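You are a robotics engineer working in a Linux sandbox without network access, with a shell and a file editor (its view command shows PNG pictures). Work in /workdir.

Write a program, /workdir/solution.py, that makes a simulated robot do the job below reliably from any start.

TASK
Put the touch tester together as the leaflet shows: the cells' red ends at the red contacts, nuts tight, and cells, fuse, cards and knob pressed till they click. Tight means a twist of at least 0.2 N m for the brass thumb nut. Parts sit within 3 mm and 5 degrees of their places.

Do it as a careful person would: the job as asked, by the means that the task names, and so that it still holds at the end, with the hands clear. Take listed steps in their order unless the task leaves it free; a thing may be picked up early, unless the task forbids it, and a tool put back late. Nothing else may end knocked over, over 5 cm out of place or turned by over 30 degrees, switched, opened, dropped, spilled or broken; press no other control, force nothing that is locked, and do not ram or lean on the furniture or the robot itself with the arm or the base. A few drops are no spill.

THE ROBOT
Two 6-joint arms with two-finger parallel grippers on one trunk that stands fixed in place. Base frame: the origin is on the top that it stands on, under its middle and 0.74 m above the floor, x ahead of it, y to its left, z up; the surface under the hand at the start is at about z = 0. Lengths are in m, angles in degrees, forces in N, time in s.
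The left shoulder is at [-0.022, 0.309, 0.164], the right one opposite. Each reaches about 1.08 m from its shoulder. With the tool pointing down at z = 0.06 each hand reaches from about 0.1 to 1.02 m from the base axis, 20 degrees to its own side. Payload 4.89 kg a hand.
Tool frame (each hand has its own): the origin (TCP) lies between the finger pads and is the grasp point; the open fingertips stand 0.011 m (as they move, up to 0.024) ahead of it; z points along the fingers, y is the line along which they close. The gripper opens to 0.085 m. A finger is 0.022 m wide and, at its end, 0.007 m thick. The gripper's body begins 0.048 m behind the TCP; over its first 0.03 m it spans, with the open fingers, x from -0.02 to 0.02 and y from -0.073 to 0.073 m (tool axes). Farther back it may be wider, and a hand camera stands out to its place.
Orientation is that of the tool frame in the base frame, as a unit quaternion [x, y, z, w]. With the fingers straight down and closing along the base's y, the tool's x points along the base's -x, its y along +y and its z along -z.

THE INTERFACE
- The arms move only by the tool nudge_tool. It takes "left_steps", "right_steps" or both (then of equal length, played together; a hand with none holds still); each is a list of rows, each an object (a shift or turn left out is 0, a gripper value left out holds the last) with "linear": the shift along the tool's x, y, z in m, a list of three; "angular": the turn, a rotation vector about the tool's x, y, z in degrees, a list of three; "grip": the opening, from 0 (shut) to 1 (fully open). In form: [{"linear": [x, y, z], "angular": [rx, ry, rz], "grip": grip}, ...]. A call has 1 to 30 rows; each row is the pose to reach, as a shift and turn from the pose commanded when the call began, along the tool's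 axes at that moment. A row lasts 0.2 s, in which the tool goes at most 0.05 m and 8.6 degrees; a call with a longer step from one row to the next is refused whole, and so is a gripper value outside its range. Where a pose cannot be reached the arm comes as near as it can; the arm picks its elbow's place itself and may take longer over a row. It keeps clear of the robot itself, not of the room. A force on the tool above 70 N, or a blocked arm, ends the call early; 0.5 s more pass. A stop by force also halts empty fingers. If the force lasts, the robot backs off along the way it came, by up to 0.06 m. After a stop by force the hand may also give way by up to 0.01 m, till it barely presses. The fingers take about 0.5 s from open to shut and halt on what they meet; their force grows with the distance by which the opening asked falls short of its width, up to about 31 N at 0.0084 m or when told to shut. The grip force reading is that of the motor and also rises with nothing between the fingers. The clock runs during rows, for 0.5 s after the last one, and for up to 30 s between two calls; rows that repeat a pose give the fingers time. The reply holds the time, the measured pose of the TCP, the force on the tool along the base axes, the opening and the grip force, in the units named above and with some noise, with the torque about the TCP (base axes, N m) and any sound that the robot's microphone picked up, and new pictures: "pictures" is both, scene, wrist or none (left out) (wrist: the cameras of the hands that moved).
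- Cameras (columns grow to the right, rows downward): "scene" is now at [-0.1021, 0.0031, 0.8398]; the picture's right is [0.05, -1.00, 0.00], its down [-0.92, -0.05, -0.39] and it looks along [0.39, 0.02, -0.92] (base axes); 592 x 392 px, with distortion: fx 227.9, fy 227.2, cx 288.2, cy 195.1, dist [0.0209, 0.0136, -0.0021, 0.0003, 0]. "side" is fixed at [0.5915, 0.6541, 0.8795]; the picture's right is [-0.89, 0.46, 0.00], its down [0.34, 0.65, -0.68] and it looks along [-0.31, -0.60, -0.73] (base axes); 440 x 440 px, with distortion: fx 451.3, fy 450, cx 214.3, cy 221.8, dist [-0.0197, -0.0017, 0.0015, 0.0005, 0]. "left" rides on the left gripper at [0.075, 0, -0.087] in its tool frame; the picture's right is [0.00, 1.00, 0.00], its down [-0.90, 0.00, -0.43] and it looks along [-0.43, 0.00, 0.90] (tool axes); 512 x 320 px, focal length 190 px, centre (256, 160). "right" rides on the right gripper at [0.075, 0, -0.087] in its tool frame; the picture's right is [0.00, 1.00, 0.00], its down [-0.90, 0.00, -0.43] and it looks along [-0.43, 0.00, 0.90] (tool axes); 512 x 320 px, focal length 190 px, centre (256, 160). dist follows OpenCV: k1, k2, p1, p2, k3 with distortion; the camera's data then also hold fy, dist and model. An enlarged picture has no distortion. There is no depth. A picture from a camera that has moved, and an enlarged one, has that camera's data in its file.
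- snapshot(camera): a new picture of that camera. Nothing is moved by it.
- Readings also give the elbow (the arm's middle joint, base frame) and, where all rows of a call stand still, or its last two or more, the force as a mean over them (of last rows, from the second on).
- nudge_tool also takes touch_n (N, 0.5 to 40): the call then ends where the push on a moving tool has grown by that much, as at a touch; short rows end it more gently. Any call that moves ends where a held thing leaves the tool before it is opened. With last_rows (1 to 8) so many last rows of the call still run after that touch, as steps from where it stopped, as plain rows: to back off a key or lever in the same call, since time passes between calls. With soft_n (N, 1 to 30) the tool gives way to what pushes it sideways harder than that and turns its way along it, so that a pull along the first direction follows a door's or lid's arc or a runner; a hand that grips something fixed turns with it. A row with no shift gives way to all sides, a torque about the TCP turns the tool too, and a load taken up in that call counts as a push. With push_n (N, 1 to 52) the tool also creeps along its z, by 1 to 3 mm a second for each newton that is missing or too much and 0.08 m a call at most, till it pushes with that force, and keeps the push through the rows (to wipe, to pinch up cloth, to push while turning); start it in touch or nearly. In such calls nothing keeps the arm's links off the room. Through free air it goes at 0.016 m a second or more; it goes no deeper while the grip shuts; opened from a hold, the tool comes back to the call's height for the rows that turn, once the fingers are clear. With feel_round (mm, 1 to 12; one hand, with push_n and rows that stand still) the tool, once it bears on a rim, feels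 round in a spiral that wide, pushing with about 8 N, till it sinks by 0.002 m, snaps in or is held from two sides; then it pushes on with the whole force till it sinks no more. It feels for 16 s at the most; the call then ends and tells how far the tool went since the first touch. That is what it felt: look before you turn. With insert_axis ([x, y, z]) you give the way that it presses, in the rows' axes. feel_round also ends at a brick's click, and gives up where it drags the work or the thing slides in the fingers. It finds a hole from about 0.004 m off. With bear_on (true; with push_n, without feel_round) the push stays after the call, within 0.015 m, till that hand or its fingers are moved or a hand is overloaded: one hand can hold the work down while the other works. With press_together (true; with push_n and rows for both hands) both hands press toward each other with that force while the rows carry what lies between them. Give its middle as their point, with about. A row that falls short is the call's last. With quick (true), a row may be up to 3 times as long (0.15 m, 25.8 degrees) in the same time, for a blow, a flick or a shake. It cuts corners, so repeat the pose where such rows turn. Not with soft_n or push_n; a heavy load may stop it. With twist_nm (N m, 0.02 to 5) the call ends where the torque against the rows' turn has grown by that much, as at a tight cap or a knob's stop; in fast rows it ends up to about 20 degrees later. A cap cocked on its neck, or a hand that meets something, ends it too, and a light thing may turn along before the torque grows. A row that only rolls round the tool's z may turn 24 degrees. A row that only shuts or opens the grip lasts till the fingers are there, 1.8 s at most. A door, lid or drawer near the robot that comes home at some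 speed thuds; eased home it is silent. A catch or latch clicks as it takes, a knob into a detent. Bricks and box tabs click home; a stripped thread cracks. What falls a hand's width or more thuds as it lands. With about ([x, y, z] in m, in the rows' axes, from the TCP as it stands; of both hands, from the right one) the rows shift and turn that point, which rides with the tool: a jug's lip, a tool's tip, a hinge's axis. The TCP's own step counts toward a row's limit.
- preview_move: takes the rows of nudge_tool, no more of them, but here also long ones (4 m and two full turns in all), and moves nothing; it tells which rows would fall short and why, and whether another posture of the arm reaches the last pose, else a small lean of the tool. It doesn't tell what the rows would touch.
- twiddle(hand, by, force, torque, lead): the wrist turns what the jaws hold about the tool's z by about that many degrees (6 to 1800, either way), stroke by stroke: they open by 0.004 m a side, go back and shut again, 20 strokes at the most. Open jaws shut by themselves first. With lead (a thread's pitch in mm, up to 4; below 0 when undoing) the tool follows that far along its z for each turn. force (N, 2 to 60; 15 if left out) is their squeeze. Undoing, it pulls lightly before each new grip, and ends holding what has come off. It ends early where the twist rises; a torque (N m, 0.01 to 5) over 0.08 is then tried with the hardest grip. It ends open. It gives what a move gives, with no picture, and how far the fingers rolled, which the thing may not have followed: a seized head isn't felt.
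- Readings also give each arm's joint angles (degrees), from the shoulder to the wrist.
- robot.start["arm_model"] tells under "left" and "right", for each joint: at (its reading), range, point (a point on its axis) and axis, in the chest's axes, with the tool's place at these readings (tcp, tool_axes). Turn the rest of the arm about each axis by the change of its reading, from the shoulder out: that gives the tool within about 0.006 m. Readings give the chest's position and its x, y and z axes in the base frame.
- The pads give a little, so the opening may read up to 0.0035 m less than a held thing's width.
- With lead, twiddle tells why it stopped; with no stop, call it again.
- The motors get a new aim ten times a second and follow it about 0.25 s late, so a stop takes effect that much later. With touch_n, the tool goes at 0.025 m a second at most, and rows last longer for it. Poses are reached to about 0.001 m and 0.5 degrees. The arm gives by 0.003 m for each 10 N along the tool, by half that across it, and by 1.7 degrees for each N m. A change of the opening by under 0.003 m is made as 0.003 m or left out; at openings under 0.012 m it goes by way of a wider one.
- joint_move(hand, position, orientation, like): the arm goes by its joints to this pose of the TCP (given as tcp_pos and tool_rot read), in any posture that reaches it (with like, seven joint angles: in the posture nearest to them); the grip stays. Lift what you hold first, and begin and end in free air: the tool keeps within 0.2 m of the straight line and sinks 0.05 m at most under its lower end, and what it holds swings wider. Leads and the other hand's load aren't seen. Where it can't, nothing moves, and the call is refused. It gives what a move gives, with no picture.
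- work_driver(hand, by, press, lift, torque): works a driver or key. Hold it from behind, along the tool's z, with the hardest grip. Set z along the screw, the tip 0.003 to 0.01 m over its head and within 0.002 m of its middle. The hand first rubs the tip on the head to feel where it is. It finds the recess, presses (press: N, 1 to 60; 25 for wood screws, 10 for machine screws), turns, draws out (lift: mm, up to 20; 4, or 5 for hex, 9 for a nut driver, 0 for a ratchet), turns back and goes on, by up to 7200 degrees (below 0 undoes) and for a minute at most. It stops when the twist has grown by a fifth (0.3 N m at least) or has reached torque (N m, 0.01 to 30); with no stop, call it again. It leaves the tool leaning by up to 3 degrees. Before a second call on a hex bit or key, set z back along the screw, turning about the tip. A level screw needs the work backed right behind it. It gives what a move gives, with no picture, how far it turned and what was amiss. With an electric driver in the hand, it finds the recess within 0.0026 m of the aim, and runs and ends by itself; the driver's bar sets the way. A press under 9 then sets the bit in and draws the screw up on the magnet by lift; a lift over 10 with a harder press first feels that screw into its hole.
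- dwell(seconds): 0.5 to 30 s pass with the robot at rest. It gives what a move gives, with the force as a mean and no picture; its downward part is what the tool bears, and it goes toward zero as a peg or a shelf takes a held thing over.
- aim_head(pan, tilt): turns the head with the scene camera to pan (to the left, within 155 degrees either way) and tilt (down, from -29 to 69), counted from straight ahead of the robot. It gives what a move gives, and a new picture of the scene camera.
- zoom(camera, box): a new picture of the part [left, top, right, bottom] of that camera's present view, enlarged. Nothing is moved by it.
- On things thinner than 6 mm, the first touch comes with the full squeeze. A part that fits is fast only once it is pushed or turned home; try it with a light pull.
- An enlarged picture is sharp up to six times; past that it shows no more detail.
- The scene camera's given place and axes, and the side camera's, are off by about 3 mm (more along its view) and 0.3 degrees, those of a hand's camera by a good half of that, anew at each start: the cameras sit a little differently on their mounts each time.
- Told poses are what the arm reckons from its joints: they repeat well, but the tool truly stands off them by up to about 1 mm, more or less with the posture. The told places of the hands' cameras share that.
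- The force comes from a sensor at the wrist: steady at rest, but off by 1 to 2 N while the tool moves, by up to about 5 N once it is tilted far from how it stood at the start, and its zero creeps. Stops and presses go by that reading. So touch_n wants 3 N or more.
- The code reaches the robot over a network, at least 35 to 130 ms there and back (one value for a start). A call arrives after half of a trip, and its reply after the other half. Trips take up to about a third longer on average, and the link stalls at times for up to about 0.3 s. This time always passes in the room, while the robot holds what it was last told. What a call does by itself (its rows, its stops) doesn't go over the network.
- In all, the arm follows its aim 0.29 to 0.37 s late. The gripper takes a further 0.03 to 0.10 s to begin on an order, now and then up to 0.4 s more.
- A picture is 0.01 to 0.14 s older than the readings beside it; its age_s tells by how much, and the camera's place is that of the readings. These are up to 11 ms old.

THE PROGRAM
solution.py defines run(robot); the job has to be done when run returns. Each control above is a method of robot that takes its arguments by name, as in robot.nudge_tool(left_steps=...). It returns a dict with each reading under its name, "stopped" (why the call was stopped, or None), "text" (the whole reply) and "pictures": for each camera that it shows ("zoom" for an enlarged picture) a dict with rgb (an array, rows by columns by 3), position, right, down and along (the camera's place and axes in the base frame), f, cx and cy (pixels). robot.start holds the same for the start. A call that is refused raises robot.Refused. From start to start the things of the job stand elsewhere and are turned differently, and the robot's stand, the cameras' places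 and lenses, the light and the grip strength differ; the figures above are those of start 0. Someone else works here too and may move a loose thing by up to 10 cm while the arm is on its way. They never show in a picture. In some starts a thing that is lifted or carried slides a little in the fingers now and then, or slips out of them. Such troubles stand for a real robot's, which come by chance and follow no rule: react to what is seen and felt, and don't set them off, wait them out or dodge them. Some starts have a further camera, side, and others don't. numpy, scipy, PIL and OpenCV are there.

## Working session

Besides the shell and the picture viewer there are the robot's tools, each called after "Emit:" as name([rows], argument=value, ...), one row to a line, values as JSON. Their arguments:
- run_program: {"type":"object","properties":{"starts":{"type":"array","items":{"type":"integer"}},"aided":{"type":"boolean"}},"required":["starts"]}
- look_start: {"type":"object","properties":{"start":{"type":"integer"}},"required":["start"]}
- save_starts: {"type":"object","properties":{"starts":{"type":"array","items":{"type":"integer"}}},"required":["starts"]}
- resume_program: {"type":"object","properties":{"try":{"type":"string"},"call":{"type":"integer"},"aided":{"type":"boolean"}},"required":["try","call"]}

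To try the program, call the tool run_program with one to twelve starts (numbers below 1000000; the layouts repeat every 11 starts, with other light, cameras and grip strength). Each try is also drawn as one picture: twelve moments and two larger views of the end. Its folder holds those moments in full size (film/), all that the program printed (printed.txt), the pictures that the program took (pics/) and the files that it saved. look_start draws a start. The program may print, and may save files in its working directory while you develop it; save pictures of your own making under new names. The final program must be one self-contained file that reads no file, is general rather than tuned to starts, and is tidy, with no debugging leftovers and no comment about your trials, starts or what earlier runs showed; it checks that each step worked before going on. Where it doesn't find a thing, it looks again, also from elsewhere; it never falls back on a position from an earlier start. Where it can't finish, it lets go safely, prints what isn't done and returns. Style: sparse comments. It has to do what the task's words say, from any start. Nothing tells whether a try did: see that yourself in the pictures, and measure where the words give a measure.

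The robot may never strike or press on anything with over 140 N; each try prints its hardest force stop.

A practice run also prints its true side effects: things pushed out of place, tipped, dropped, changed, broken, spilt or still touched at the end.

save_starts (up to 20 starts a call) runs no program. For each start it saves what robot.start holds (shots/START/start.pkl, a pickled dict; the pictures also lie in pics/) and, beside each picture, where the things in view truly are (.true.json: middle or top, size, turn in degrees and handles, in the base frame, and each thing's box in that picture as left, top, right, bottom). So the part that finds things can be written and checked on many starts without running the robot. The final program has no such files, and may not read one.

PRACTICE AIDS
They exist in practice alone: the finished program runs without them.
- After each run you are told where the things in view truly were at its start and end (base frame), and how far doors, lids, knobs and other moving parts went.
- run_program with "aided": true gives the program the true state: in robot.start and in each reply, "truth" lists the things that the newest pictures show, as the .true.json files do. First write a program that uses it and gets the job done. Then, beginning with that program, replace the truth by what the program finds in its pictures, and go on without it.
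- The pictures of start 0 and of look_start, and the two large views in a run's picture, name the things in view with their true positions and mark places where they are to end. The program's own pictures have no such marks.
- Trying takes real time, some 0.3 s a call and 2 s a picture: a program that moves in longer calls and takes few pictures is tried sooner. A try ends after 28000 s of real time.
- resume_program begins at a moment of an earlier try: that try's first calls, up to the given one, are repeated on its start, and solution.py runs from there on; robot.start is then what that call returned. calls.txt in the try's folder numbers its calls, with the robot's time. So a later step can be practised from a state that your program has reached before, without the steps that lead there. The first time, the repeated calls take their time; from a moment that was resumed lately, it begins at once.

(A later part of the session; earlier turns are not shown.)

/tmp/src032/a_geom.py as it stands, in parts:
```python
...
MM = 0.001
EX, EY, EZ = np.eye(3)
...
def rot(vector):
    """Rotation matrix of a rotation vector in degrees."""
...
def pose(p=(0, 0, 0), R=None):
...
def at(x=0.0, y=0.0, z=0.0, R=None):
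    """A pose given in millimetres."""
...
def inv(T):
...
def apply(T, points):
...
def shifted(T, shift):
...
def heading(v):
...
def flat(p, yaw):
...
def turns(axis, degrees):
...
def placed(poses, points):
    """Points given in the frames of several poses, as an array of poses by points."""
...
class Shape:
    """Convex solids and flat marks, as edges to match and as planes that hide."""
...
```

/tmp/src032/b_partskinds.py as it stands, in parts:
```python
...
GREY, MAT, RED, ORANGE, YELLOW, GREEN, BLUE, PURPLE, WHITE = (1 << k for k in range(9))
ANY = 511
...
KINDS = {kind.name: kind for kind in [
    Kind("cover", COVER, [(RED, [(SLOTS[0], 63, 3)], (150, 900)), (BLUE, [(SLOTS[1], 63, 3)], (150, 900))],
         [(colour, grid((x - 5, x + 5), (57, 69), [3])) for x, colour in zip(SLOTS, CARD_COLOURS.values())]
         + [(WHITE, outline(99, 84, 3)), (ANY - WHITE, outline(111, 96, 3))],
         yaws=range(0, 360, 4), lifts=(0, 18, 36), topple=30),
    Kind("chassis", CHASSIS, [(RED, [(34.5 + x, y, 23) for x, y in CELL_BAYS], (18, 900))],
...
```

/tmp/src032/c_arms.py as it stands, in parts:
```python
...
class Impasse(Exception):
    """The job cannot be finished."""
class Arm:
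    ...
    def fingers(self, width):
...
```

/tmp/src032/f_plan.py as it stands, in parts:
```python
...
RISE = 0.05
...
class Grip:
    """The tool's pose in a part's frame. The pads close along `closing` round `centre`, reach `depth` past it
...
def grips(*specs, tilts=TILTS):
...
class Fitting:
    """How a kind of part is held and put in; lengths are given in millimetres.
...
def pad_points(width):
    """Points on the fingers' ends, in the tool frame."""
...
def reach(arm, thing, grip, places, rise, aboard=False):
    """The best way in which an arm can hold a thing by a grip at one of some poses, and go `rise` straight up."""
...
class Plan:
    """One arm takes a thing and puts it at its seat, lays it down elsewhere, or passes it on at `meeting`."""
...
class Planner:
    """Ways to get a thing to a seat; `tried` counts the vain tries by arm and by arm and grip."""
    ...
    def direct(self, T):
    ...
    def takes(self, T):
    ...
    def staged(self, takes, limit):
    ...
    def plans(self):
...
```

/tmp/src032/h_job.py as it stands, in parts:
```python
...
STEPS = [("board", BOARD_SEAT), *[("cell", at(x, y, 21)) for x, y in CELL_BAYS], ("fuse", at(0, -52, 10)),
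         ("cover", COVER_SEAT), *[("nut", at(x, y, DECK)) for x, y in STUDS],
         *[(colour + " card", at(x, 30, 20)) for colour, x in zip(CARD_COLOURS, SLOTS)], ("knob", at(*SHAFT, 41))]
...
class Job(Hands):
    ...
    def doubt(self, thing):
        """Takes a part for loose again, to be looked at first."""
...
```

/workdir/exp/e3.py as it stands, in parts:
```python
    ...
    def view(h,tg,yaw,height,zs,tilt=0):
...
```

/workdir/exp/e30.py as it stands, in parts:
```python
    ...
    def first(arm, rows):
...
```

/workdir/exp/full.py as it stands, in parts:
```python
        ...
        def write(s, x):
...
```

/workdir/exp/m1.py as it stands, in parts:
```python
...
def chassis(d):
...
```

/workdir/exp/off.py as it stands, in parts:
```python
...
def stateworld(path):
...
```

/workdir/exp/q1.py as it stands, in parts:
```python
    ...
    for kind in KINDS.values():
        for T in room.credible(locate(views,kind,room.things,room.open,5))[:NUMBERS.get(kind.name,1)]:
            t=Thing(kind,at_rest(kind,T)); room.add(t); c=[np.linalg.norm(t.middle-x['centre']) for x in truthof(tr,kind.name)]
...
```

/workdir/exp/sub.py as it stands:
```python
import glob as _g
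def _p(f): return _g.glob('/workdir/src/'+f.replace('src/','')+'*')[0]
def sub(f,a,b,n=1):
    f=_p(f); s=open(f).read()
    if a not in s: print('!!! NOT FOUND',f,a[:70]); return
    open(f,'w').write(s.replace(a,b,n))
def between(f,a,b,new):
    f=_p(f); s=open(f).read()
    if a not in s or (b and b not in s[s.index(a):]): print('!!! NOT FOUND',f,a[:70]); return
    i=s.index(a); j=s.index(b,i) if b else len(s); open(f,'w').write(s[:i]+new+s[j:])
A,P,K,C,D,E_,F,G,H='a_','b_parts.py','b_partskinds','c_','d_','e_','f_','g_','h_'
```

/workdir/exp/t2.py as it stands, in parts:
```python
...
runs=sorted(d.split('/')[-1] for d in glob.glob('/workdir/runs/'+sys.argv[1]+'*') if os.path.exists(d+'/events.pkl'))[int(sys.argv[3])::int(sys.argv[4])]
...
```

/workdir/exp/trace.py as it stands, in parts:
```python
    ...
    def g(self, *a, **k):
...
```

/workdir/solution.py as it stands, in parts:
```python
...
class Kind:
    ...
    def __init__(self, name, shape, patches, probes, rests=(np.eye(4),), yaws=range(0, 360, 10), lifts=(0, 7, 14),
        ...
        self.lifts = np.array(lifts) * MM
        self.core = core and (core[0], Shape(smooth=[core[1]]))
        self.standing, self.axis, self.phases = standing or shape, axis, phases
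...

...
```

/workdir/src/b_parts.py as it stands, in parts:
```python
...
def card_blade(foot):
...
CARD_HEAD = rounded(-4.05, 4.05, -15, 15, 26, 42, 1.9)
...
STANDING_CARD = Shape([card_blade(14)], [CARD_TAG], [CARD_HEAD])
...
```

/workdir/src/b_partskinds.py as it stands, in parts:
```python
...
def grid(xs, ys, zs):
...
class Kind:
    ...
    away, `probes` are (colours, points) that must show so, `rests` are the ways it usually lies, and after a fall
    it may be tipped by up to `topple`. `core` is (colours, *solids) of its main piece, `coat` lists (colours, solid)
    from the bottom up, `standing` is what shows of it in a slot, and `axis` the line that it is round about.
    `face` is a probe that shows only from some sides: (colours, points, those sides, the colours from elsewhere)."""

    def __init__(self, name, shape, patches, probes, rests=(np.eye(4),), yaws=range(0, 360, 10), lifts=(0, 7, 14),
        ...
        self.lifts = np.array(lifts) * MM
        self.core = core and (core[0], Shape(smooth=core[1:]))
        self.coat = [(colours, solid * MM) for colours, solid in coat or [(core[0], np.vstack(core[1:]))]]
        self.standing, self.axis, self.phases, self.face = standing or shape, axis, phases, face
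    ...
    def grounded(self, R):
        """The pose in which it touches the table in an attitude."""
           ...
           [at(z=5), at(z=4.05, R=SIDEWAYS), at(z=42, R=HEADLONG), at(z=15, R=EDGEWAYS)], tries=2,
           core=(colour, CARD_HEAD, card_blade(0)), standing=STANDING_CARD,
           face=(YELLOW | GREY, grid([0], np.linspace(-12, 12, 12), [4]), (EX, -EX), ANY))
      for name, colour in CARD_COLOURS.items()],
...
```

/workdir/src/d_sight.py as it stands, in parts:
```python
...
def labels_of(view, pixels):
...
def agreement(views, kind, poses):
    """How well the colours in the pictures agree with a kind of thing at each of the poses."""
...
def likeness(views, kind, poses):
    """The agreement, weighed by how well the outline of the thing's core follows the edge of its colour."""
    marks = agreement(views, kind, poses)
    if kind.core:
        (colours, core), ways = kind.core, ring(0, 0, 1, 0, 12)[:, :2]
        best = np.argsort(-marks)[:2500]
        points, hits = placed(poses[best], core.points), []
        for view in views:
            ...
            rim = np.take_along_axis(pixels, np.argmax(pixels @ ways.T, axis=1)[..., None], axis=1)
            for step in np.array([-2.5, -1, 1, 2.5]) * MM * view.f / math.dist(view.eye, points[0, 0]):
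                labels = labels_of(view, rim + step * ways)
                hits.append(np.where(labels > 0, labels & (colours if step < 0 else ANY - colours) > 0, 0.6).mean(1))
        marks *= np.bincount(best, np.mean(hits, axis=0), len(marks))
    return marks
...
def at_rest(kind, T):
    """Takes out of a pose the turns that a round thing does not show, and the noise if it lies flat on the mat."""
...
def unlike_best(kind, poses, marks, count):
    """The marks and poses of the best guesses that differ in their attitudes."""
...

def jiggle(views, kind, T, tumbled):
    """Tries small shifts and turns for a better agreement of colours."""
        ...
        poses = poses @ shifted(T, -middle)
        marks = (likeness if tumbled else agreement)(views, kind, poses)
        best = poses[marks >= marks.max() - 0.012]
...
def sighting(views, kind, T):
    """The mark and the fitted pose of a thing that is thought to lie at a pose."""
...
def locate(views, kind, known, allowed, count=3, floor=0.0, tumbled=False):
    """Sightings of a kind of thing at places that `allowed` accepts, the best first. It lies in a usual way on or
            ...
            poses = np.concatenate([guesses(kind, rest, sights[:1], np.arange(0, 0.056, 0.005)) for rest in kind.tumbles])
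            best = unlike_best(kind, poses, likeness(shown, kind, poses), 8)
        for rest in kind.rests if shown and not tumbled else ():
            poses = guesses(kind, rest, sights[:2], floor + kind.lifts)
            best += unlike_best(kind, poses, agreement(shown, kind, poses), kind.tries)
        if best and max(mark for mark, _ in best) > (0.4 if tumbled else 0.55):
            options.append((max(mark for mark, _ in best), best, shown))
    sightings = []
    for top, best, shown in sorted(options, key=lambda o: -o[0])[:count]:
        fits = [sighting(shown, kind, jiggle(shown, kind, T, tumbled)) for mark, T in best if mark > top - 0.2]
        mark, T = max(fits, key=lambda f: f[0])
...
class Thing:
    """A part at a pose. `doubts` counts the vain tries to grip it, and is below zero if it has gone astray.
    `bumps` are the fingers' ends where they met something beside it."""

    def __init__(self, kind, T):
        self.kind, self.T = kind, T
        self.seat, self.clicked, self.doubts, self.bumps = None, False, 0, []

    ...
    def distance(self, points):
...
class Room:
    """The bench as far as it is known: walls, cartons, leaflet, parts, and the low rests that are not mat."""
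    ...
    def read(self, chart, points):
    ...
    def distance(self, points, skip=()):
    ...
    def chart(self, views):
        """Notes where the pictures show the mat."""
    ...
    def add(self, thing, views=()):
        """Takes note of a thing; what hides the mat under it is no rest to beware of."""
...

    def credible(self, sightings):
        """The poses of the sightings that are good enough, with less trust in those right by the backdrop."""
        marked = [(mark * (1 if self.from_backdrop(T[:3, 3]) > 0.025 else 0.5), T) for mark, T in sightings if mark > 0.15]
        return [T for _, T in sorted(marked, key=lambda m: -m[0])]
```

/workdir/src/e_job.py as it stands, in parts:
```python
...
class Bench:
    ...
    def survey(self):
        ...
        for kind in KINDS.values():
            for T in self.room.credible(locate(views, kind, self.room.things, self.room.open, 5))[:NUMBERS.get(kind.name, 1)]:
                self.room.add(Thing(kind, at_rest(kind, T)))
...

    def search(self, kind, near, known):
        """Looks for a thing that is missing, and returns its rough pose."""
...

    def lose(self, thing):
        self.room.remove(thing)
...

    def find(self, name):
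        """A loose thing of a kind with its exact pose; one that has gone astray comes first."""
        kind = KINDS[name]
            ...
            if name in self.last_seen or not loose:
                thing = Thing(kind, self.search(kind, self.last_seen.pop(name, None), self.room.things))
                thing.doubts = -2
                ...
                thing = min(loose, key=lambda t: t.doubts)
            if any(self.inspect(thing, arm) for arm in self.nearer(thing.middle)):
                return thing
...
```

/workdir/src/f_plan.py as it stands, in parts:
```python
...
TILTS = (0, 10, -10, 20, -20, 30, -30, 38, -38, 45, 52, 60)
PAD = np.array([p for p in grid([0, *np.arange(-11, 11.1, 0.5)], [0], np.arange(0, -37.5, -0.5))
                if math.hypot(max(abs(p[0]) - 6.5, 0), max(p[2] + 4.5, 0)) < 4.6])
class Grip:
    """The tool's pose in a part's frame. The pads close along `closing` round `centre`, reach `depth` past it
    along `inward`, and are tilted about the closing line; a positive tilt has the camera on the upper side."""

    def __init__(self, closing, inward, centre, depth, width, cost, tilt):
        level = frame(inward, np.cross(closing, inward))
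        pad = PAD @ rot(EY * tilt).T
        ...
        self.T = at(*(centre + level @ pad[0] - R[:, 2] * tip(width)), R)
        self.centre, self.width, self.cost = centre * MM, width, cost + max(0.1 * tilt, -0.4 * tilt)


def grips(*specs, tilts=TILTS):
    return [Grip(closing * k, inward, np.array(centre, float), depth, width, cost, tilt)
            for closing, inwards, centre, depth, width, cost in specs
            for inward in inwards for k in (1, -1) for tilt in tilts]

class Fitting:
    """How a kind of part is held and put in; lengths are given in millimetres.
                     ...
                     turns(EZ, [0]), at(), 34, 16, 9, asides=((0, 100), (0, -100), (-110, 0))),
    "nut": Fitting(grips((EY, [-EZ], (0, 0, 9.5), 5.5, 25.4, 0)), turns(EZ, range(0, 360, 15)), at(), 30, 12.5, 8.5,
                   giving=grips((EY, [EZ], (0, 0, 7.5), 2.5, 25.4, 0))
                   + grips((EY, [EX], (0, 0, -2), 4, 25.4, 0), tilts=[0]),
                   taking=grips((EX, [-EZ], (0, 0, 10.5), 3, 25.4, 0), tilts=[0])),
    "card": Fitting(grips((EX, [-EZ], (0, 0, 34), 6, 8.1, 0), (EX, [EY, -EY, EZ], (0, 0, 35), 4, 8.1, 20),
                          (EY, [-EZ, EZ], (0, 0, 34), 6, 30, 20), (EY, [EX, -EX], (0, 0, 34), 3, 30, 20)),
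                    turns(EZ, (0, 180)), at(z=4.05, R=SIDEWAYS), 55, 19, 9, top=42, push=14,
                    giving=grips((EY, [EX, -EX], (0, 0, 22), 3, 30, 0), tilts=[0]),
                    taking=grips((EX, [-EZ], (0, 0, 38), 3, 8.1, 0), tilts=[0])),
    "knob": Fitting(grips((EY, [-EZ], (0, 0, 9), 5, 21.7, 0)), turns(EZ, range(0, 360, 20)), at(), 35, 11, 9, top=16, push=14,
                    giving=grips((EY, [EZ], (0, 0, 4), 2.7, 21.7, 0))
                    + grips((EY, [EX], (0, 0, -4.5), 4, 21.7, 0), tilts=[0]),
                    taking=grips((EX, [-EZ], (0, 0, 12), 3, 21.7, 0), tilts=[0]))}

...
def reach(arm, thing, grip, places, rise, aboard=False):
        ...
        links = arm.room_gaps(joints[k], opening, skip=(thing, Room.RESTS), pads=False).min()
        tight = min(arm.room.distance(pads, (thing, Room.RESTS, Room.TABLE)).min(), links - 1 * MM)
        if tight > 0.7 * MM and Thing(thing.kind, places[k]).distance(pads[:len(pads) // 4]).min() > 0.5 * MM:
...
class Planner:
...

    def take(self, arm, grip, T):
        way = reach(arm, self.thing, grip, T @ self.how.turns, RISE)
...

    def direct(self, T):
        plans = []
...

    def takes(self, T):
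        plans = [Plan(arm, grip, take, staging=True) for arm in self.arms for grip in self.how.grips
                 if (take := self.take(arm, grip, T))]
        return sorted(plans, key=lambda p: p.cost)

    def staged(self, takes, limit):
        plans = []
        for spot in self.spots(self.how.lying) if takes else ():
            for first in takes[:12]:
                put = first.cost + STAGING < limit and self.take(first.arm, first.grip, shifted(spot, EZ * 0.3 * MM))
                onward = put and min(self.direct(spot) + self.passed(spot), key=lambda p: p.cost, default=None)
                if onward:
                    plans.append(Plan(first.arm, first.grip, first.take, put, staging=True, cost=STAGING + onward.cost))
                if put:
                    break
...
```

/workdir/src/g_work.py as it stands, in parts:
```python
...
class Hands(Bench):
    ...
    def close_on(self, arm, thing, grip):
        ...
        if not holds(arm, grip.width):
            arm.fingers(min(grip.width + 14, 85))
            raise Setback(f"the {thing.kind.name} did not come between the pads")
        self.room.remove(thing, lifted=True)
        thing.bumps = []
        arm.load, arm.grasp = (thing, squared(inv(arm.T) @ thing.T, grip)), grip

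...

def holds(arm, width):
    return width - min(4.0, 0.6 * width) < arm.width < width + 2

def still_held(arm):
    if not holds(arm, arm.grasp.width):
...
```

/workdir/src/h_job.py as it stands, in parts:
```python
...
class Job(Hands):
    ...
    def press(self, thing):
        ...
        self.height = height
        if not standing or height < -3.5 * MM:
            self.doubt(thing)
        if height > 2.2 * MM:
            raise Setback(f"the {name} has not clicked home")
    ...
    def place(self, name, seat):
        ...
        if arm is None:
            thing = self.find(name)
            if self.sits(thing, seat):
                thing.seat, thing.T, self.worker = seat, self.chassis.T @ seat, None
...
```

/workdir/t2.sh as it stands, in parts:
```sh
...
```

View /workdir/v/m.png

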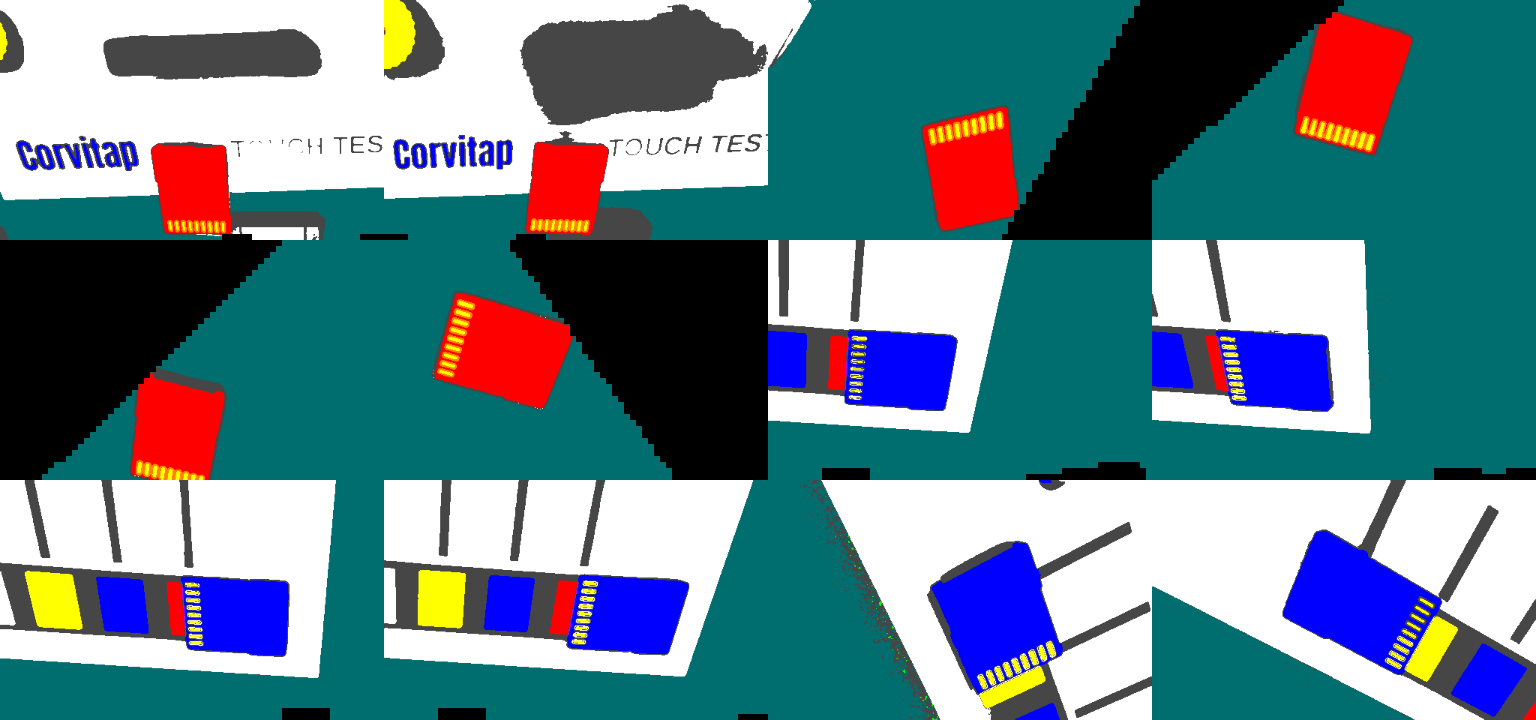

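```bash
cd /workdir && cat > /tmp/e.py <<'E'
exec(open('/workdir/exp/sub.py').read())
between(D,'''            for step in np.array([-2.5''','''        marks *= np.bincount''','''            runs = np.roll(rim, -1, axis=1) - rim
            lengths = np.linalg.norm(runs, axis=2, keepdims=True) + 1e-9
            outward = runs[..., ::-1] * (1, -1) / lengths * MM * view.f / math.dist(view.eye, points[0, 0])
            for part, step in itertools.product((0.2, 0.8), (-2.5, -1, 1, 2.5)):
                labels = labels_of(view, rim + part * runs + step * outward)
                right = np.where(labels > 0, labels & (colours if step < 0 else ANY - colours) > 0, 0.6)
                hits.append(np.average(right, axis=1, weights=lengths[..., 0]))
''')
sub(D,'''            best += unlike_best(kind, poses, agreement(shown, kind, poses), kind.tries)''','''            best += [(agreement(shown, kind, T[None])[0], T)
                     for _, T in unlike_best(kind, poses, likeness(shown, kind, poses), kind.tries)]''')
sub(K,'face=(YELLOW | GREY, grid([0]','face=(YELLOW | ORANGE | GREY, grid([0]')
E
python /tmp/e.py; time ./t2.sh 032 card;  (python exp/q1.py 0 > /tmp/q0 2>&1 & python exp/q1.py 1 > /tmp/q1 2>&1; wait); cat /tmp/q0 /tmp/q1
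```

```text
2_start54 929 blue card BAD mark 0.63 True err 2.9 [[303.0, -446.0, 26.0]] [-0.  0.  1.] 1s
2_start54 1011 blue card BAD mark 0.30 True err 3.2 [[325.0, -142.0, 37.0]] [ 0.1 -0.   1. ] 4s
38 median mark 0.67 err 0.81
34 median mark 0.70 err 0.99
9_start5 13 12 [('yellow card', array([ 0.364, -0.298,  0.037]), np.float64(0.011), np.float64(1.0))]
0_start1 13 15 []
_start14 13 17 []
0_start4 13 18 []
0_start8 13 15 [('knob', array([0.159, 0.482, 0.008]), np.float64(0.002), np.float64(-1.0))]
0_start0 13 14 [('fuse', array([ 0.154, -0.267,  0.005]), np.float64(0.007), np.float64(0.0))]
_start10 13 12 [('nut', array([0.459, 0.21 , 0.007]), np.float64(0.001), np.float64(-1.0))]
0_start2 13 14 [('yellow card', array([ 0.393, -0.206,  0.031]), np.float64(0.007), np.float64(-1.0)), ('knob', array([0.197, 0.442, 0.008]), np.float64(0.002), np.float64(-1.0))]
0_start6 13 16 [('knob', array([0.196, 0.453, 0.011]), np.float64(0.005), np.float64(-1.0))]
real	1m52.436s
user	3m22.348s
sys	0m8.201s
```

```bash
cd /workdir && cat > /tmp/e.py <<'E'
exec(open('/workdir/exp/sub.py').read())
sub(K,'core=(colour, CARD_HEAD, card_blade(0)), standing=STANDING_CARD,','core=(colour, CARD_HEAD), coat=[(colour, np.vstack([CARD_HEAD, card_blade(0)]))], standing=STANDING_CARD,')
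sub(K,'Shape(smooth=core[1:]))','Shape(smooth=[core[1]]))')
sub(K,'for colours, solid in coat or [(core[0], np.vstack(core[1:]))]]','for colours, solid in coat or [core]]')
sub(K,'''`core` is (colours, *solids) of its main piece, `coat` lists (colours, solid)
    from the bottom up,''','''`core` is (colours, solid) of its main piece, `coat` lists those of all
    pieces from the bottom up,''')
sub(D,'''(colours, core), ways = kind.core, ring''','''(colours, solid), ways = kind.coat[0], ring''')
sub(D,'placed(poses[best], core.points), []','placed(poses[best], solid), []')
sub(D,'''how well the outline of the thing's core follows''','''how well the outline of a small thing follows''')
sub(D,'''            best += [(agreement(shown, kind, T[None])[0], T)
                     for _, T in unlike_best(kind, poses, likeness(shown, kind, poses), kind.tries)]''','''            marks = (agreement if rest is kind.rests[0] else likeness)(shown, kind, poses)
            best += [(agreement(shown, kind, T[None])[0], T) for _, T in unlike_best(kind, poses, marks, kind.tries)]''')
E
python /tmp/e.py; time ./t2.sh 032 card;  (python exp/q1.py 0 > /tmp/q0 2>&1 & python exp/q1.py 1 > /tmp/q1 2>&1; wait); cat /tmp/q0 /tmp/q1
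```

```text
2_start54 929 blue card BAD mark 0.63 True err 2.9 [[303.0, -446.0, 26.0]] [-0.  0.  1.] 1s
2_start54 1011 blue card BAD mark 0.30 True err 3.2 [[325.0, -142.0, 37.0]] [ 0.1 -0.   1. ] 4s
38 median mark 0.67 err 0.79
2_start47 854 blue card BAD mark 0.31 True err 7.5 [[358.0, -16.0, 43.0]] [-1. -0.  0.] 4s
34 median mark 0.70 err 1.03
9_start5 13 14 []
0_start1 13 15 []
_start14 13 15 []
0_start4 13 14 []
0_start8 13 13 [('knob', array([0.159, 0.482, 0.008]), np.float64(0.002), np.float64(-1.0))]
0_start0 13 15 [('fuse', array([ 0.154, -0.267,  0.005]), np.float64(0.007), np.float64(0.0))]
_start10 13 12 [('cell', array([ 0.469, -0.496,  0.02 ]), np.float64(0.011), np.float64(0.99)), ('nut', array([0.459, 0.21 , 0.007]), np.float64(0.001), np.float64(-1.0))]
0_start2 13 13 [('knob', array([0.197, 0.442, 0.008]), np.float64(0.002), np.float64(-1.0))]
0_start6 13 13 [('knob', array([0.196, 0.453, 0.011]), np.float64(0.005), np.float64(-1.0))]
real	2m6.558s
user	3m45.311s
sys	0m9.755s
```

```bash
cd /workdir && time ./t2.sh 032 card,knob search all
```

```text
2_start44 981 red card  mark 0.75 True err 1.3 [[276.0, -159.0, 43.0]] [-1. -0. -0.] 4s
2_start44 1224 yellow card  mark 0.64 True err 1.2 [[293.0, -19.0, 43.0]] [-1. -0. -0.] 8s
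2_start44 1278 yellow card  mark 0.52 True err 3.9 [[293.0, -19.0, 43.0]] [-1. -0.  0.] 10s
2_start44 1400 white card BAD mark 0.16 True err 71.2 [[322.0, -40.0, 41.0]] [ 0.2 -0.9 -0.4] 12s
2_start44 1457 white card BAD mark 0.25 True err 41.5 [[322.0, -40.0, 41.0]] [0.1 0.9 0.5] 40s
2_start46 922 blue card  mark 0.83 True err 1.8 [[369.0, 56.0, 43.0]] [-1.  0.  0.] 6s
2_start46 1130 knob BAD mark 0.69 True err -1.0 [] [ 0.  0. -1.] 11s
2_start46 1424 knob BAD mark 0.70 True err -1.0 [] [ 0.  0. -1.] 10s
2_start48 1029 blue card  mark 0.41 True err 0.4 [[438.0, -150.0, 4.0]] [-1.  0.  0.] 5s
2_start48 1236 white card BAD mark 0.24 True err 53.0 [[269.0, -99.0, 54.0]] [-1.  0.  0.] 12s
2_start48 1291 white card BAD mark 0.23 True err 80.8 [[269.0, -99.0, 54.0]] [ 0.4 -0.8 -0.5] 25s
2_start48 1409 knob  mark 0.50 True err 1.4 [[290.0, -115.0, 50.0]] [-0.1 -1.  -0.1] 9s
2_start48 1437 knob  mark 0.45 True err 2.6 [[290.0, -115.0, 50.0]] [-0.  -0.4 -0.9] 10s
2_start50 1007 yellow card  mark 0.81 True err 0.3 [[367.0, -43.0, 43.0]] [-1.  0. -0.] 4s
2_start50 1063 yellow card  mark 0.76 True err 1.5 [[367.0, -43.0, 43.0]] [-1. -0.  0.] 5s
2_start50 1176 white card  mark 0.34 True err 8.0 [[148.0, -116.0, 4.0]] [-1.  -0.1 -0. ] 12s
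2_start50 1231 white card  mark 0.53 True err 1.2 [[148.0, -116.0, 4.0]] [-1.  -0.1  0.1] 32s
2_start50 1329 knob  mark 0.64 True err 0.9 [[248.0, 264.0, 11.0]] [ 0.  1. -0.] 7s
2_start52 875 yellow card  mark 0.71 True err 0.8 [[305.0, -152.0, 22.0]] [-1. -0.  0.] 15s
2_start52 907 yellow card  mark 0.74 True err 1.2 [[305.0, -152.0, 22.0]] [-1. -0.  0.] 15s
2_start52 1120 knob  mark 0.76 True err 3.1 [[47.0, 551.0, 11.0]] [-0.   1.   0.1] 3s
2_start54 789 red card  mark 0.63 True err 1.1 [[454.0, -271.0, 4.0]] [-1.  0.  0.] 8s
2_start54 955 blue card BAD mark 0.22 True err 15.2 [[361.0, -97.0, 43.0]] [ 0.6  0.7 -0.4] 4s
29 median mark 0.61 err 1.27
2_start45 930 red card  mark 0.79 True err 1.6 [[76.0, 127.0, 4.0]] [-1.   0.   0.1] 8s
2_start47 846 blue card  mark 0.60 True err 1.7 [[358.0, -16.0, 43.0]] [-1. -0. -0.] 6s
2_start47 878 blue card  mark 0.44 True err 9.7 [[358.0, -16.0, 43.0]] [-1.   0.1  0. ] 4s
2_start51 807 red card  mark 0.68 True err 2.1 [[331.0, 197.0, 4.0]] [-1.  0.  0.] 9s
2_start51 1098 white card BAD mark 0.09 False err 211.2 [[259.0, 357.0, 4.0]] [-0.3  1.   0.1] 8s
2_start51 1145 white card  mark 0.54 True err 2.1 [[259.0, 357.0, 4.0]] [-1.  0.  0.] 36s
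2_start53 854 blue card  mark 0.76 True err 1.4 [[253.0, 146.0, 43.0]] [-1.  0. -0.] 4s
2_start53 1024 yellow card  mark 0.70 True err 3.1 [[183.0, 146.0, 43.0]] [-1. -0.  0.] 4s
2_start53 1071 yellow card  mark 0.77 True err 3.5 [[183.0, 146.0, 43.0]] [ 1.  -0.   0.1] 9s
2_start53 1230 knob  mark 0.37 True err 4.1 [[223.0, 215.0, 50.0]] [ 0.1 -0.7 -0.7] 10s
2_start53 1277 knob  mark 0.46 True err 4.5 [[223.0, 215.0, 50.0]] [ 0.2 -0.6 -0.8] 16s
16 median mark 0.64 err 2.12
real	5m17.962s
user	7m43.827s
sys	0m19.177s
```

View /workdir/v/m.png

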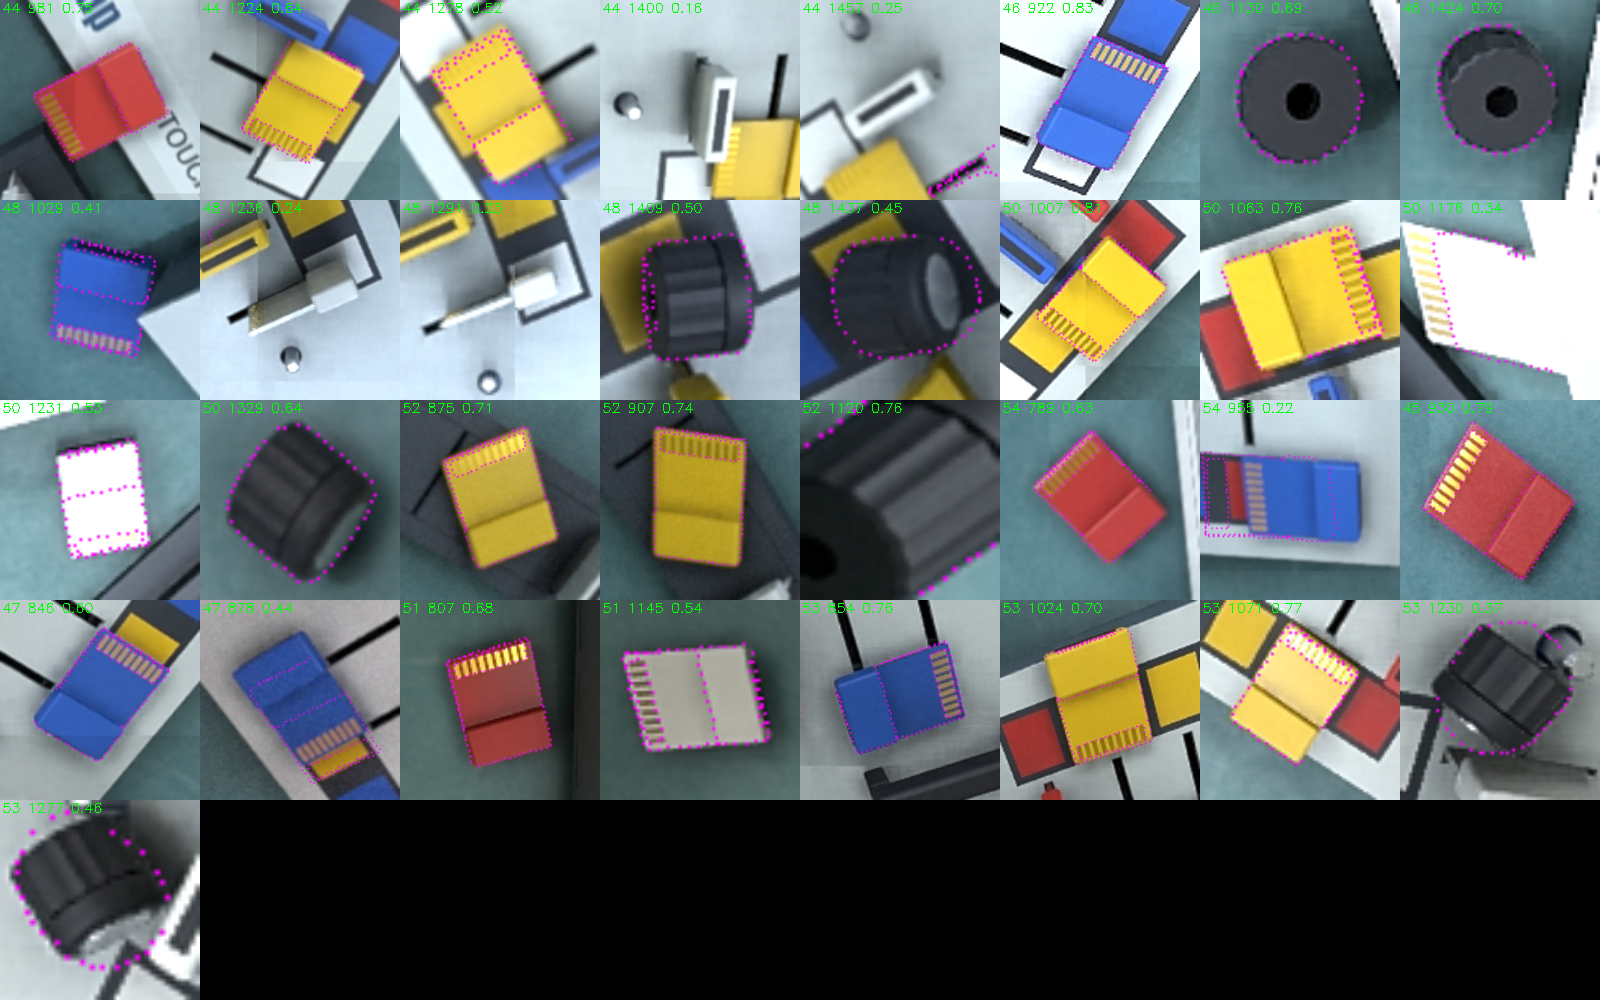

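```bash
cd /workdir && cat > /tmp/e.py <<'E'
exec(open('/workdir/exp/sub.py').read())
sub(D,'def jiggle(views, kind, T, tumbled):','def jiggle(views, kind, T, judge, tumbled):')
sub(D,'marks = (likeness if tumbled else agreement)(views, kind, poses)','marks = judge(views, kind, poses)')
sub(D,'''            best = unlike_best(kind, poses, likeness(shown, kind, poses), 8)''','''            best = [(mark, T, likeness) for mark, T in unlike_best(kind, poses, likeness(shown, kind, poses), 8)]''')
between(D,'''            marks = (agreement if rest is''','''    sightings = []''','''            judge = agreement if rest is kind.rests[0] else likeness
            best += [(agreement(shown, kind, T[None])[0], T, judge)
                     for _, T in unlike_best(kind, poses, judge(shown, kind, poses), kind.tries)]
        if best and max(guess[0] for guess in best) > (0.4 if tumbled else 0.55):
            options.append((max(guess[0] for guess in best), best, shown))
''')
sub(D,'jiggle(shown, kind, T, tumbled)) for mark, T in best if','jiggle(shown, kind, T, judge, tumbled)) for mark, T, judge in best if')
between(D,'''    def credible(self''',None,'''    def credible(self, sightings):
        """The sightings that are good enough, the best first, with less trust in those right by the backdrop."""
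        marked = [(mark * (1 if self.from_backdrop(T[:3, 3]) > 0.025 else 0.5), T) for mark, T in sightings if mark > 0.15]
        return sorted(marked, key=lambda m: -m[0])
''')
sub(E_,'for T in self.room.credible(locate(','for _, T in self.room.credible(locate(')
between(E_,'''    def search(self''','''    def lose(''','''    def search(self, kind, near, known, hunches=()):
        """Looks for a thing that is missing, also at the poses `hunches`, and returns its rough pose."""
        def letdowns(point):
            return sum(name == kind.name and math.dist(p[:2], point[:2]) < 0.015 for name, p in self.refuted)

        def possible(point):
            return self.room.open(point) and letdowns(point) < 3

        best, found = 0.07, None
        for views in self.searches(near):
            self.room.chart(views)
            for view in views:
                view.screens += [(t.kind.shape, t.T) for t in known]
            sightings = [sight for floor, tumbled in ((0, False), (0.025, False), (0.012, True))
                         for sight in locate(views, kind, known, possible, 4, floor, tumbled)]
            for mark, T in self.room.credible(sightings + [sighting(views, kind, T) for T in hunches if views]):
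                mark *= 0.55 ** letdowns(apply(T, kind.shape.middle))
                if mark > best:
                    best, found = mark, T
            if best > 0.3:
                break
        if found is None:
            raise Impasse(f"the {kind.name} cannot be found")
        return at_rest(kind, found)

''')
sub(E_,'''    def find(self, name):
        """A loose thing of a kind with its exact pose; one that has gone astray comes first."""''','''    def find(self, name, hunches=()):
        """A loose thing of a kind with its exact pose; one that has gone astray comes first."""''')
sub(E_,'self.last_seen.pop(name, None), self.room.things))','self.last_seen.pop(name, None), self.room.things, hunches))')
sub(E_,'if any(self.inspect(thing, arm) for arm in self.nearer(thing.middle)):','if thing.misses < 2 and any(self.inspect(thing, arm) for arm in self.nearer(thing.middle)):')
sub(D,'''    `bumps` are the fingers' ends where they met something beside it."""''','''    `misses` counts those that met nothing; `bumps` are the fingers' ends where they met something beside it."""''')
sub(D,'self.seat, self.clicked, self.doubts, self.bumps = None, False, 0, []','self.seat, self.clicked, self.doubts, self.misses, self.bumps = None, False, 0, 0, []')
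sub(G,'''            arm.fingers(min(grip.width + 14, 85))
''','''            thing.misses += arm.width < 1
            arm.fingers(min(grip.width + 14, 85))
''')
sub(G,'        thing.bumps = []\n','        thing.misses, thing.bumps = 0, []\n')
sub(H,'thing = self.find(name)\n            if self.sits','thing = self.find(name, [shifted(self.chassis.T @ seat, EZ * z) for z in (0.002, 0.006)])\n            if self.sits')
sub(H,'''        if not standing or height < -3.5 * MM:
            self.doubt(thing)''','''        if not standing or height < -3.5 * MM:
            thing.misses += height < 0
            self.doubt(thing)''')
# planner
sub(F,'tight = min(arm.room.distance(pads, (thing,','tight = min(arm.room.distance(pads + EZ * 2 * MM, (thing,')
sub(F,'''(EX, [-EZ], (0, 0, 22.5)''','''(EX, [-EZ], (0, 0, 22.5)''') if 0 else 0
sub(F,'''    "nut": Fitting(grips((EY, [-EZ], (0, 0, 9.5), 5.5, 25.4, 0)), turns(EZ, range(0, 360, 15)), at(), 30, 12.5, 8.5,''','''    "nut": Fitting(grips((EY, [-EZ], (0, 0, 9.5), 5.5, 25.4, 0))
                   + grips((EY, [EX], (0, 0, 9.5), 3, 25.4, 20), (EZ, [EX], (0, 0, 7), 3, 14, 20), tilts=SLIGHT),
                   turns(EZ, range(0, 360, 15)), at(), 30, 12.5, 8.5,''')
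sub(F,'''(EY, [EX, -EX], (0, 0, 34), 3, 30, 20)),''','''(EY, [EX, -EX], (0, 0, 34), 3, 30, 20))
                    + grips(*[(EY, [EX, -EX], (0, 0, z), 3, 30, 30) for z in (6, 20, 44)],
                            *[(EZ, [EX, -EX], (0, y, 21), 3, 42, 35) for y in (0, -14, 14)], tilts=SLIGHT),''')
sub(F,'giving=grips((EY, [EX, -EX], (0, 0, 22), 3, 30, 0), tilts=[0]),','giving=grips((EY, [EX, -EX], (0, 0, 22), 3, 30, 0), (EY, [EX, -EX], (0, 0, 10), 3, 30, 10), tilts=[0]),')
sub(F,'''    "knob": Fitting(grips((EY, [-EZ], (0, 0, 9), 5, 21.7, 0)), turns(EZ, range(0, 360, 20)), at(), 35, 11, 9, top=16, push=14,''','''    "knob": Fitting(grips((EY, [-EZ], (0, 0, 9), 5, 21.7, 0))
                    + grips(*[(EY, [EX], (0, 0, z), 2.5, 21.7, 20) for z in (0, 8, 16)], (EZ, [EX], (0, 0, 8), 2.5, 16, 20),
                            (EZ, [EX], (4, 0, 8), 3, 16, 30), tilts=SLIGHT),
                    turns(EZ, range(0, 360, 20)), at(), 35, 11, 9, top=16, push=14,''')
sub(F,'''PAD = np.array''','''SLIGHT = (0, 20, -20, 38)
PAD = np.array''')
E
python /tmp/e.py; sed -i 's/for T in room.credible/for _,T in room.credible/' exp/q1.py
cat > exp/q4.py <<'E'
# q4.py state kind attitude where n : share of random resting poses that have no plan
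exec(open('/workdir/exp/off.py').read())
state,name,att,where,n=sys.argv[1:6]; room,arms=stateworld(state)
for a in arms: a.T=a.aim=a.home.copy()
ch=[t for t in room.things if t.kind.name=='chassis'][0]; kind=KINDS[name]; seat=[s for k,s in STEPS if k==name][0]
for t in [t for t in room.things if t.kind is kind and t.seat is None][:1]: room.remove(t)
rng=np.random.default_rng(1); res=[]; t0=time.time(); bad=[]
while len(res)<int(n):
    T=flat((0,0,0),rng.uniform(0,360))@kind.grounded(eval(att)); T=shifted(T,-apply(T,kind.shape.middle)*(1,1,0))
    if where=='mat': p=np.array([rng.uniform(0,0.47),rng.uniform(-0.6,0.6),0])
    else: p=apply(ch.T,np.array([rng.uniform(-100,100),rng.uniform(-85,85),39.1 if where=='cover' else 8])*MM)
    T=shifted(T,p); pts=apply(T,np.vstack([kind.shape.points,kind.probes[kind.colours&MAT==0]]))
    if room.distance(pts+EZ*0.3*MM,(Room.TABLE,)).min()<0: continue
    if where=='mat' and min(math.dist(p[:2],f[:2]) for f in room.feet)<0.075+kind.reach: continue
    t=Thing(kind,T); room.add(t); P=Planner(arms,t,ch.T@seat,collections.Counter()).plans(); room.remove(t)
    res.append('none' if not P else ('stage' if P[0].put else 'dump') if P[0].staging else 'pass' if P[0].meeting else 'direct')
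    if not P: bad.append(((apply(inv(ch.T),t.middle) if where!='mat' else t.middle)[:2]*1000).round().astype(int).tolist())
print(name,att,where,dict(collections.Counter(res)),'%.1fs'%((time.time()-t0)/int(n)),bad[:14])
E
(python exp/q4.py 032_start45/s8.st "blue card" SIDEWAYS cover 30; python exp/q4.py 032_start45/s3.st fuse SIDEWAYS floor 30;python exp/q4.py 032_start45/s8.st "blue card" SIDEWAYS mat 30 ) > /tmp/q0 2>&1 & (python exp/q4.py 032_start45/s11.st knob EDGEWAYS cover 20; python exp/q4.py 032_start45/s2.st cell "np.eye(3)" floor 20; python exp/q4.py 032_start45/s11.st knob EDGEWAYS mat 20) > /tmp/q1 2>&1; wait; cat /tmp/q0 /tmp/q1
```

```text
Still running in the background as job /tmp/bash_jobs.1000/e48d440deced (pid 7189).
```

```bash
cat /tmp/q0 /tmp/q1
```

```text
blue card SIDEWAYS cover {'stage': 5, 'pass': 23, 'none': 2} 2.7s [[58, -33], [9, -52]]
fuse SIDEWAYS floor {'stage': 6, 'none': 24} 4.6s [[-18, 8], [51, 6], [-73, -16], [-48, 43], [45, 7], [-77, 21], [23, 71], [6, -7], [28, 60], [-48, 58], [2, 43], [64, 31], [-84, 60], [75, -5]]
blue card SIDEWAYS mat {'stage': 15, 'pass': 9, 'direct': 5, 'none': 1} 2.3s [[71, -21]]
knob EDGEWAYS cover {'pass': 11, 'dump': 9} 6.8s []
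```

```bash
cd /workdir && kill -- -$(cat /tmp/bash_jobs.1000/e48d440deced/pid); python - <<'E'
s=open('exp/q4.py').read()
s=s.replace("    if room.distance(pts+EZ*0.3*MM,(Room.TABLE,)).min()<0: continue","    if room.distance(np.vstack([pts+EZ*z*MM for z in (0.3,4,6.5,8.5,12,20)]),(Room.TABLE,Room.RESTS) if where!='mat' else (Room.TABLE,)).min()<0: continue")
s=s.replace("while len(res)<int(n):","while len(res)<int(n) and time.time()-t0<170:")
open('exp/q4.py','w').write(s)
E
(python exp/q4.py 032_start45/s3.st fuse SIDEWAYS floor 30; python exp/q4.py 032_start45/s5.st nut EDGEWAYS cover 20; python exp/q4.py 032_start45/s5.st nut HEADLONG cover 20) > /tmp/q0 2>&1 & (python exp/q4.py 032_start45/s2.st cell "np.eye(3)" floor 20; python exp/q4.py 032_start45/s11.st knob EDGEWAYS mat 20;  python exp/q4.py 032_start45/s11.st knob HEADLONG cover 20) > /tmp/q1 2>&1; wait; cat /tmp/q0 /tmp/q1
```

```text
fuse SIDEWAYS floor {'stage': 13, 'none': 14, 'pass': 3} 4.1s [[-73, -16], [23, 71], [-84, 60], [35, 71], [-87, 55], [-64, -18], [19, 71], [-88, -69], [51, -28], [-7, -69], [57, 71], [-88, 24], [-90, 56], [67, -24]]
nut EDGEWAYS cover {'pass': 19, 'stage': 1} 2.3s []
nut HEADLONG cover {'pass': 20} 2.7s []
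cell np.eye(3) floor {'direct': 4, 'stage': 1} 10.0s []
knob EDGEWAYS mat {'dump': 8, 'pass': 11, 'none': 1} 2.7s [[71, -21]]
knob HEADLONG cover {'pass': 20} 6.3s []
```

```bash
cd /workdir && cat > /tmp/e.py <<'E'
exec(open('/workdir/exp/sub.py').read())
sub(F,'''    "nut": Fitting(grips((EY, [-EZ], (0, 0, 9.5), 5.5, 25.4, 0))
                   + grips((EY, [EX], (0, 0, 9.5), 3, 25.4, 20), (EZ, [EX], (0, 0, 7), 3, 14, 20), tilts=SLIGHT),
                   turns(EZ, range(0, 360, 15)), at(), 30, 12.5, 8.5,''','''    "nut": Fitting(grips((EY, [-EZ], (0, 0, 9.5), 5.5, 25.4, 0)), turns(EZ, range(0, 360, 15)), at(), 30, 12.5, 8.5,''')
sub(F,'''(EY, [EX, -EX], (0, 0, 34), 3, 30, 20))
                    + grips(*[(EY, [EX, -EX], (0, 0, z), 3, 30, 30) for z in (6, 20, 44)],
                            *[(EZ, [EX, -EX], (0, y, 21), 3, 42, 35) for y in (0, -14, 14)], tilts=SLIGHT),''','''(EY, [EX, -EX], (0, 0, 34), 3, 30, 20)),''')
sub(F,'''    "knob": Fitting(grips((EY, [-EZ], (0, 0, 9), 5, 21.7, 0))
                    + grips(*[(EY, [EX], (0, 0, z), 2.5, 21.7, 20) for z in (0, 8, 16)], (EZ, [EX], (0, 0, 8), 2.5, 16, 20),
                            (EZ, [EX], (4, 0, 8), 3, 16, 30), tilts=SLIGHT),
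                    turns(EZ, range(0, 360, 20)), at(), 35, 11, 9, top=16, push=14,''','''    "knob": Fitting(grips((EY, [-EZ], (0, 0, 9), 5, 21.7, 0)), turns(EZ, range(0, 360, 20)), at(), 35, 11, 9, top=16, push=14,''')
sub(F,'''SLIGHT = (0, 20, -20, 38)
''','')
sub(F,'''    along `inward`, and are tilted about the closing line; a positive tilt has the camera on the upper side."""

    def __init__(self, closing, inward, centre, depth, width, cost, tilt):''','''    along `inward`, and are tilted about the closing line; a positive tilt has the camera on the upper side.
    `give` is how much narrower the part may become by turning between them."""

    def __init__(self, closing, inward, centre, depth, width, cost, tilt, give=0.0):''')
sub(F,'''cost + max(0.1 * tilt, -0.4 * tilt)
''','''cost + max(0.1 * tilt, -0.4 * tilt)
        self.least = max(0.4 * (width - give), width - give - 4)

    def holds(self, arm):
        return self.least < arm.width < self.width + 2
''')
sub(F,'''class Fitting:''','''def makeshifts(thing):
    """Grips from above, all round a thing as it lies, that will do for taking it elsewhere."""
    shape, R = thing.kind.shape, thing.T[:3, :3]
    ends = shape.points[shape.ends.T] - shape.middle
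    points = np.linspace(*ends, 16).reshape(-1, 3) @ R.T / MM
    frames = [rot(EZ * (heading(R[:, np.argmin(np.abs(R[2]))]) + yaw)) for yaw in np.arange(0, 180, 7.5)]
    for offset in (0, 4, -4, 8, -8, 14, -14, 22, -22):
        slices = [p[np.abs(p[:, 0] - offset) < 9] for p in points @ frames]
        widths = np.array([np.ptp(p[:, 1]) if len(p) and p[:, 0].min() < offset < p[:, 0].max() else 99 for p in slices])
        gives = widths - np.min([np.roll(widths, k) for k in range(-6, 7)], axis=0)
        for axes, p, width, give in zip(R.T @ frames, slices, widths, gives):
            if width < 78:
                sides = np.array([p[np.abs(p[:, 1] - y) < 0.7].mean(0) for y in (p[:, 1].min(), p[:, 1].max())])
                centre = shape.middle / MM + axes @ (offset, sides[:, 1].mean(), sides[:, 2].min())
                depth = np.clip(sides[:, 2].min() - points[:, 2].min() - 0.3, 0.7, 3)
                for k, tilt in itertools.product((1, -1), (0, 20, -20, 38)):
                    yield Grip(k * axes[:, 1], -axes[:, 2], centre, depth, width, 20 + abs(offset) + 3 * give, tilt, give)


class Fitting:''')
between(F,'''    def take(self, arm, grip, T):''','''    def direct(''','''    def take(self, arm, grip, T, turned=True):
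        way = reach(arm, self.thing, grip, T @ self.how.turns if turned else [T], RISE)
        if way and T is self.thing.T:
            way.cost += 12 * self.tried[arm, grip] + 20 * self.tried[arm]
        return way

''')
between(F,'''    def takes(self, T):''','''    def staged(''','''    def takes(self, T):
        """Ways to take the thing up, whatever is to follow."""
        plans = [Plan(arm, grip, take, staging=True) for arm in self.arms for grip in self.how.grips
                 if (take := self.take(arm, grip, T))]
        chance = np.random.default_rng(self.tried.total())
        for grip in sorted(makeshifts(self.thing), key=lambda g: g.cost + 3 * self.tried.total() * chance.random()):
            if sum(plan.cost < grip.cost + 25 for plan in plans) > 7:
                break
            pads = apply(T @ grip.T, pad_points(grip.width + 5)) + EZ * 2 * MM
            if self.room.distance(pads, (self.thing, Room.RESTS, Room.TABLE)).min() > 0:
                plans += [Plan(arm, grip, take, staging=True) for arm in self.arms if (take := self.take(arm, grip, T, False))]
        return sorted(plans, key=lambda p: p.cost)

''')
between(G,'''def holds(arm, width):''','''def still_held''','')
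import re
for f in (G,H):
    p=_p(f); s=open(p).read()
    s=re.sub(r'holds\((\w+), ([\w.]+)\.width\)',r'\2.holds(\1)',s); open(p,'w').write(s)
E
python /tmp/e.py; grep -n "holds" src/*; python --version
(python exp/q4.py 032_start45/s3.st fuse SIDEWAYS floor 20; python exp/q4.py 032_start45/s8.st "blue card" SIDEWAYS cover 20) > /tmp/q0 2>&1 & (python exp/q4.py 032_start45/s11.st knob EDGEWAYS mat 20;  python exp/q4.py 032_start45/s11.st knob EDGEWAYS cover 20) > /tmp/q1 2>&1; wait; cat /tmp/q0 /tmp/q1
```

```text
src/c_arms.py:349:        """An enlarged picture of the part of the view that holds the points."""
src/f_plan.py:28:    def holds(self, arm):
src/g_work.py:22:        if not grip.holds(arm):
src/g_work.py:116:        if not grip.holds(taker):
src/g_work.py:149:    if not arm.grasp.holds(arm):
src/h_job.py:34:        """Returns the arm that holds the part ready, or None if it was laid down for a better grip."""
src/h_job.py:106:        if how.inside < arm.T[2, 3] - goal[2, 3] < how.entry + 0.004 and arm.grasp.holds(arm):
src/h_job.py:260:            if arm.load and not arm.grasp.holds(arm):
Python 3.13.15
fuse SIDEWAYS floor {'stage': 17, 'pass': 1, 'none': 2} 5.7s [[-88, -69], [-7, -69]]
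blue card SIDEWAYS cover {'stage': 2, 'pass': 18} 1.5s []
knob EDGEWAYS mat {'dump': 8, 'pass': 11, 'none': 1} 2.2s [[71, -21]]
knob EDGEWAYS cover {'pass': 11, 'dump': 9} 4.4s []
```

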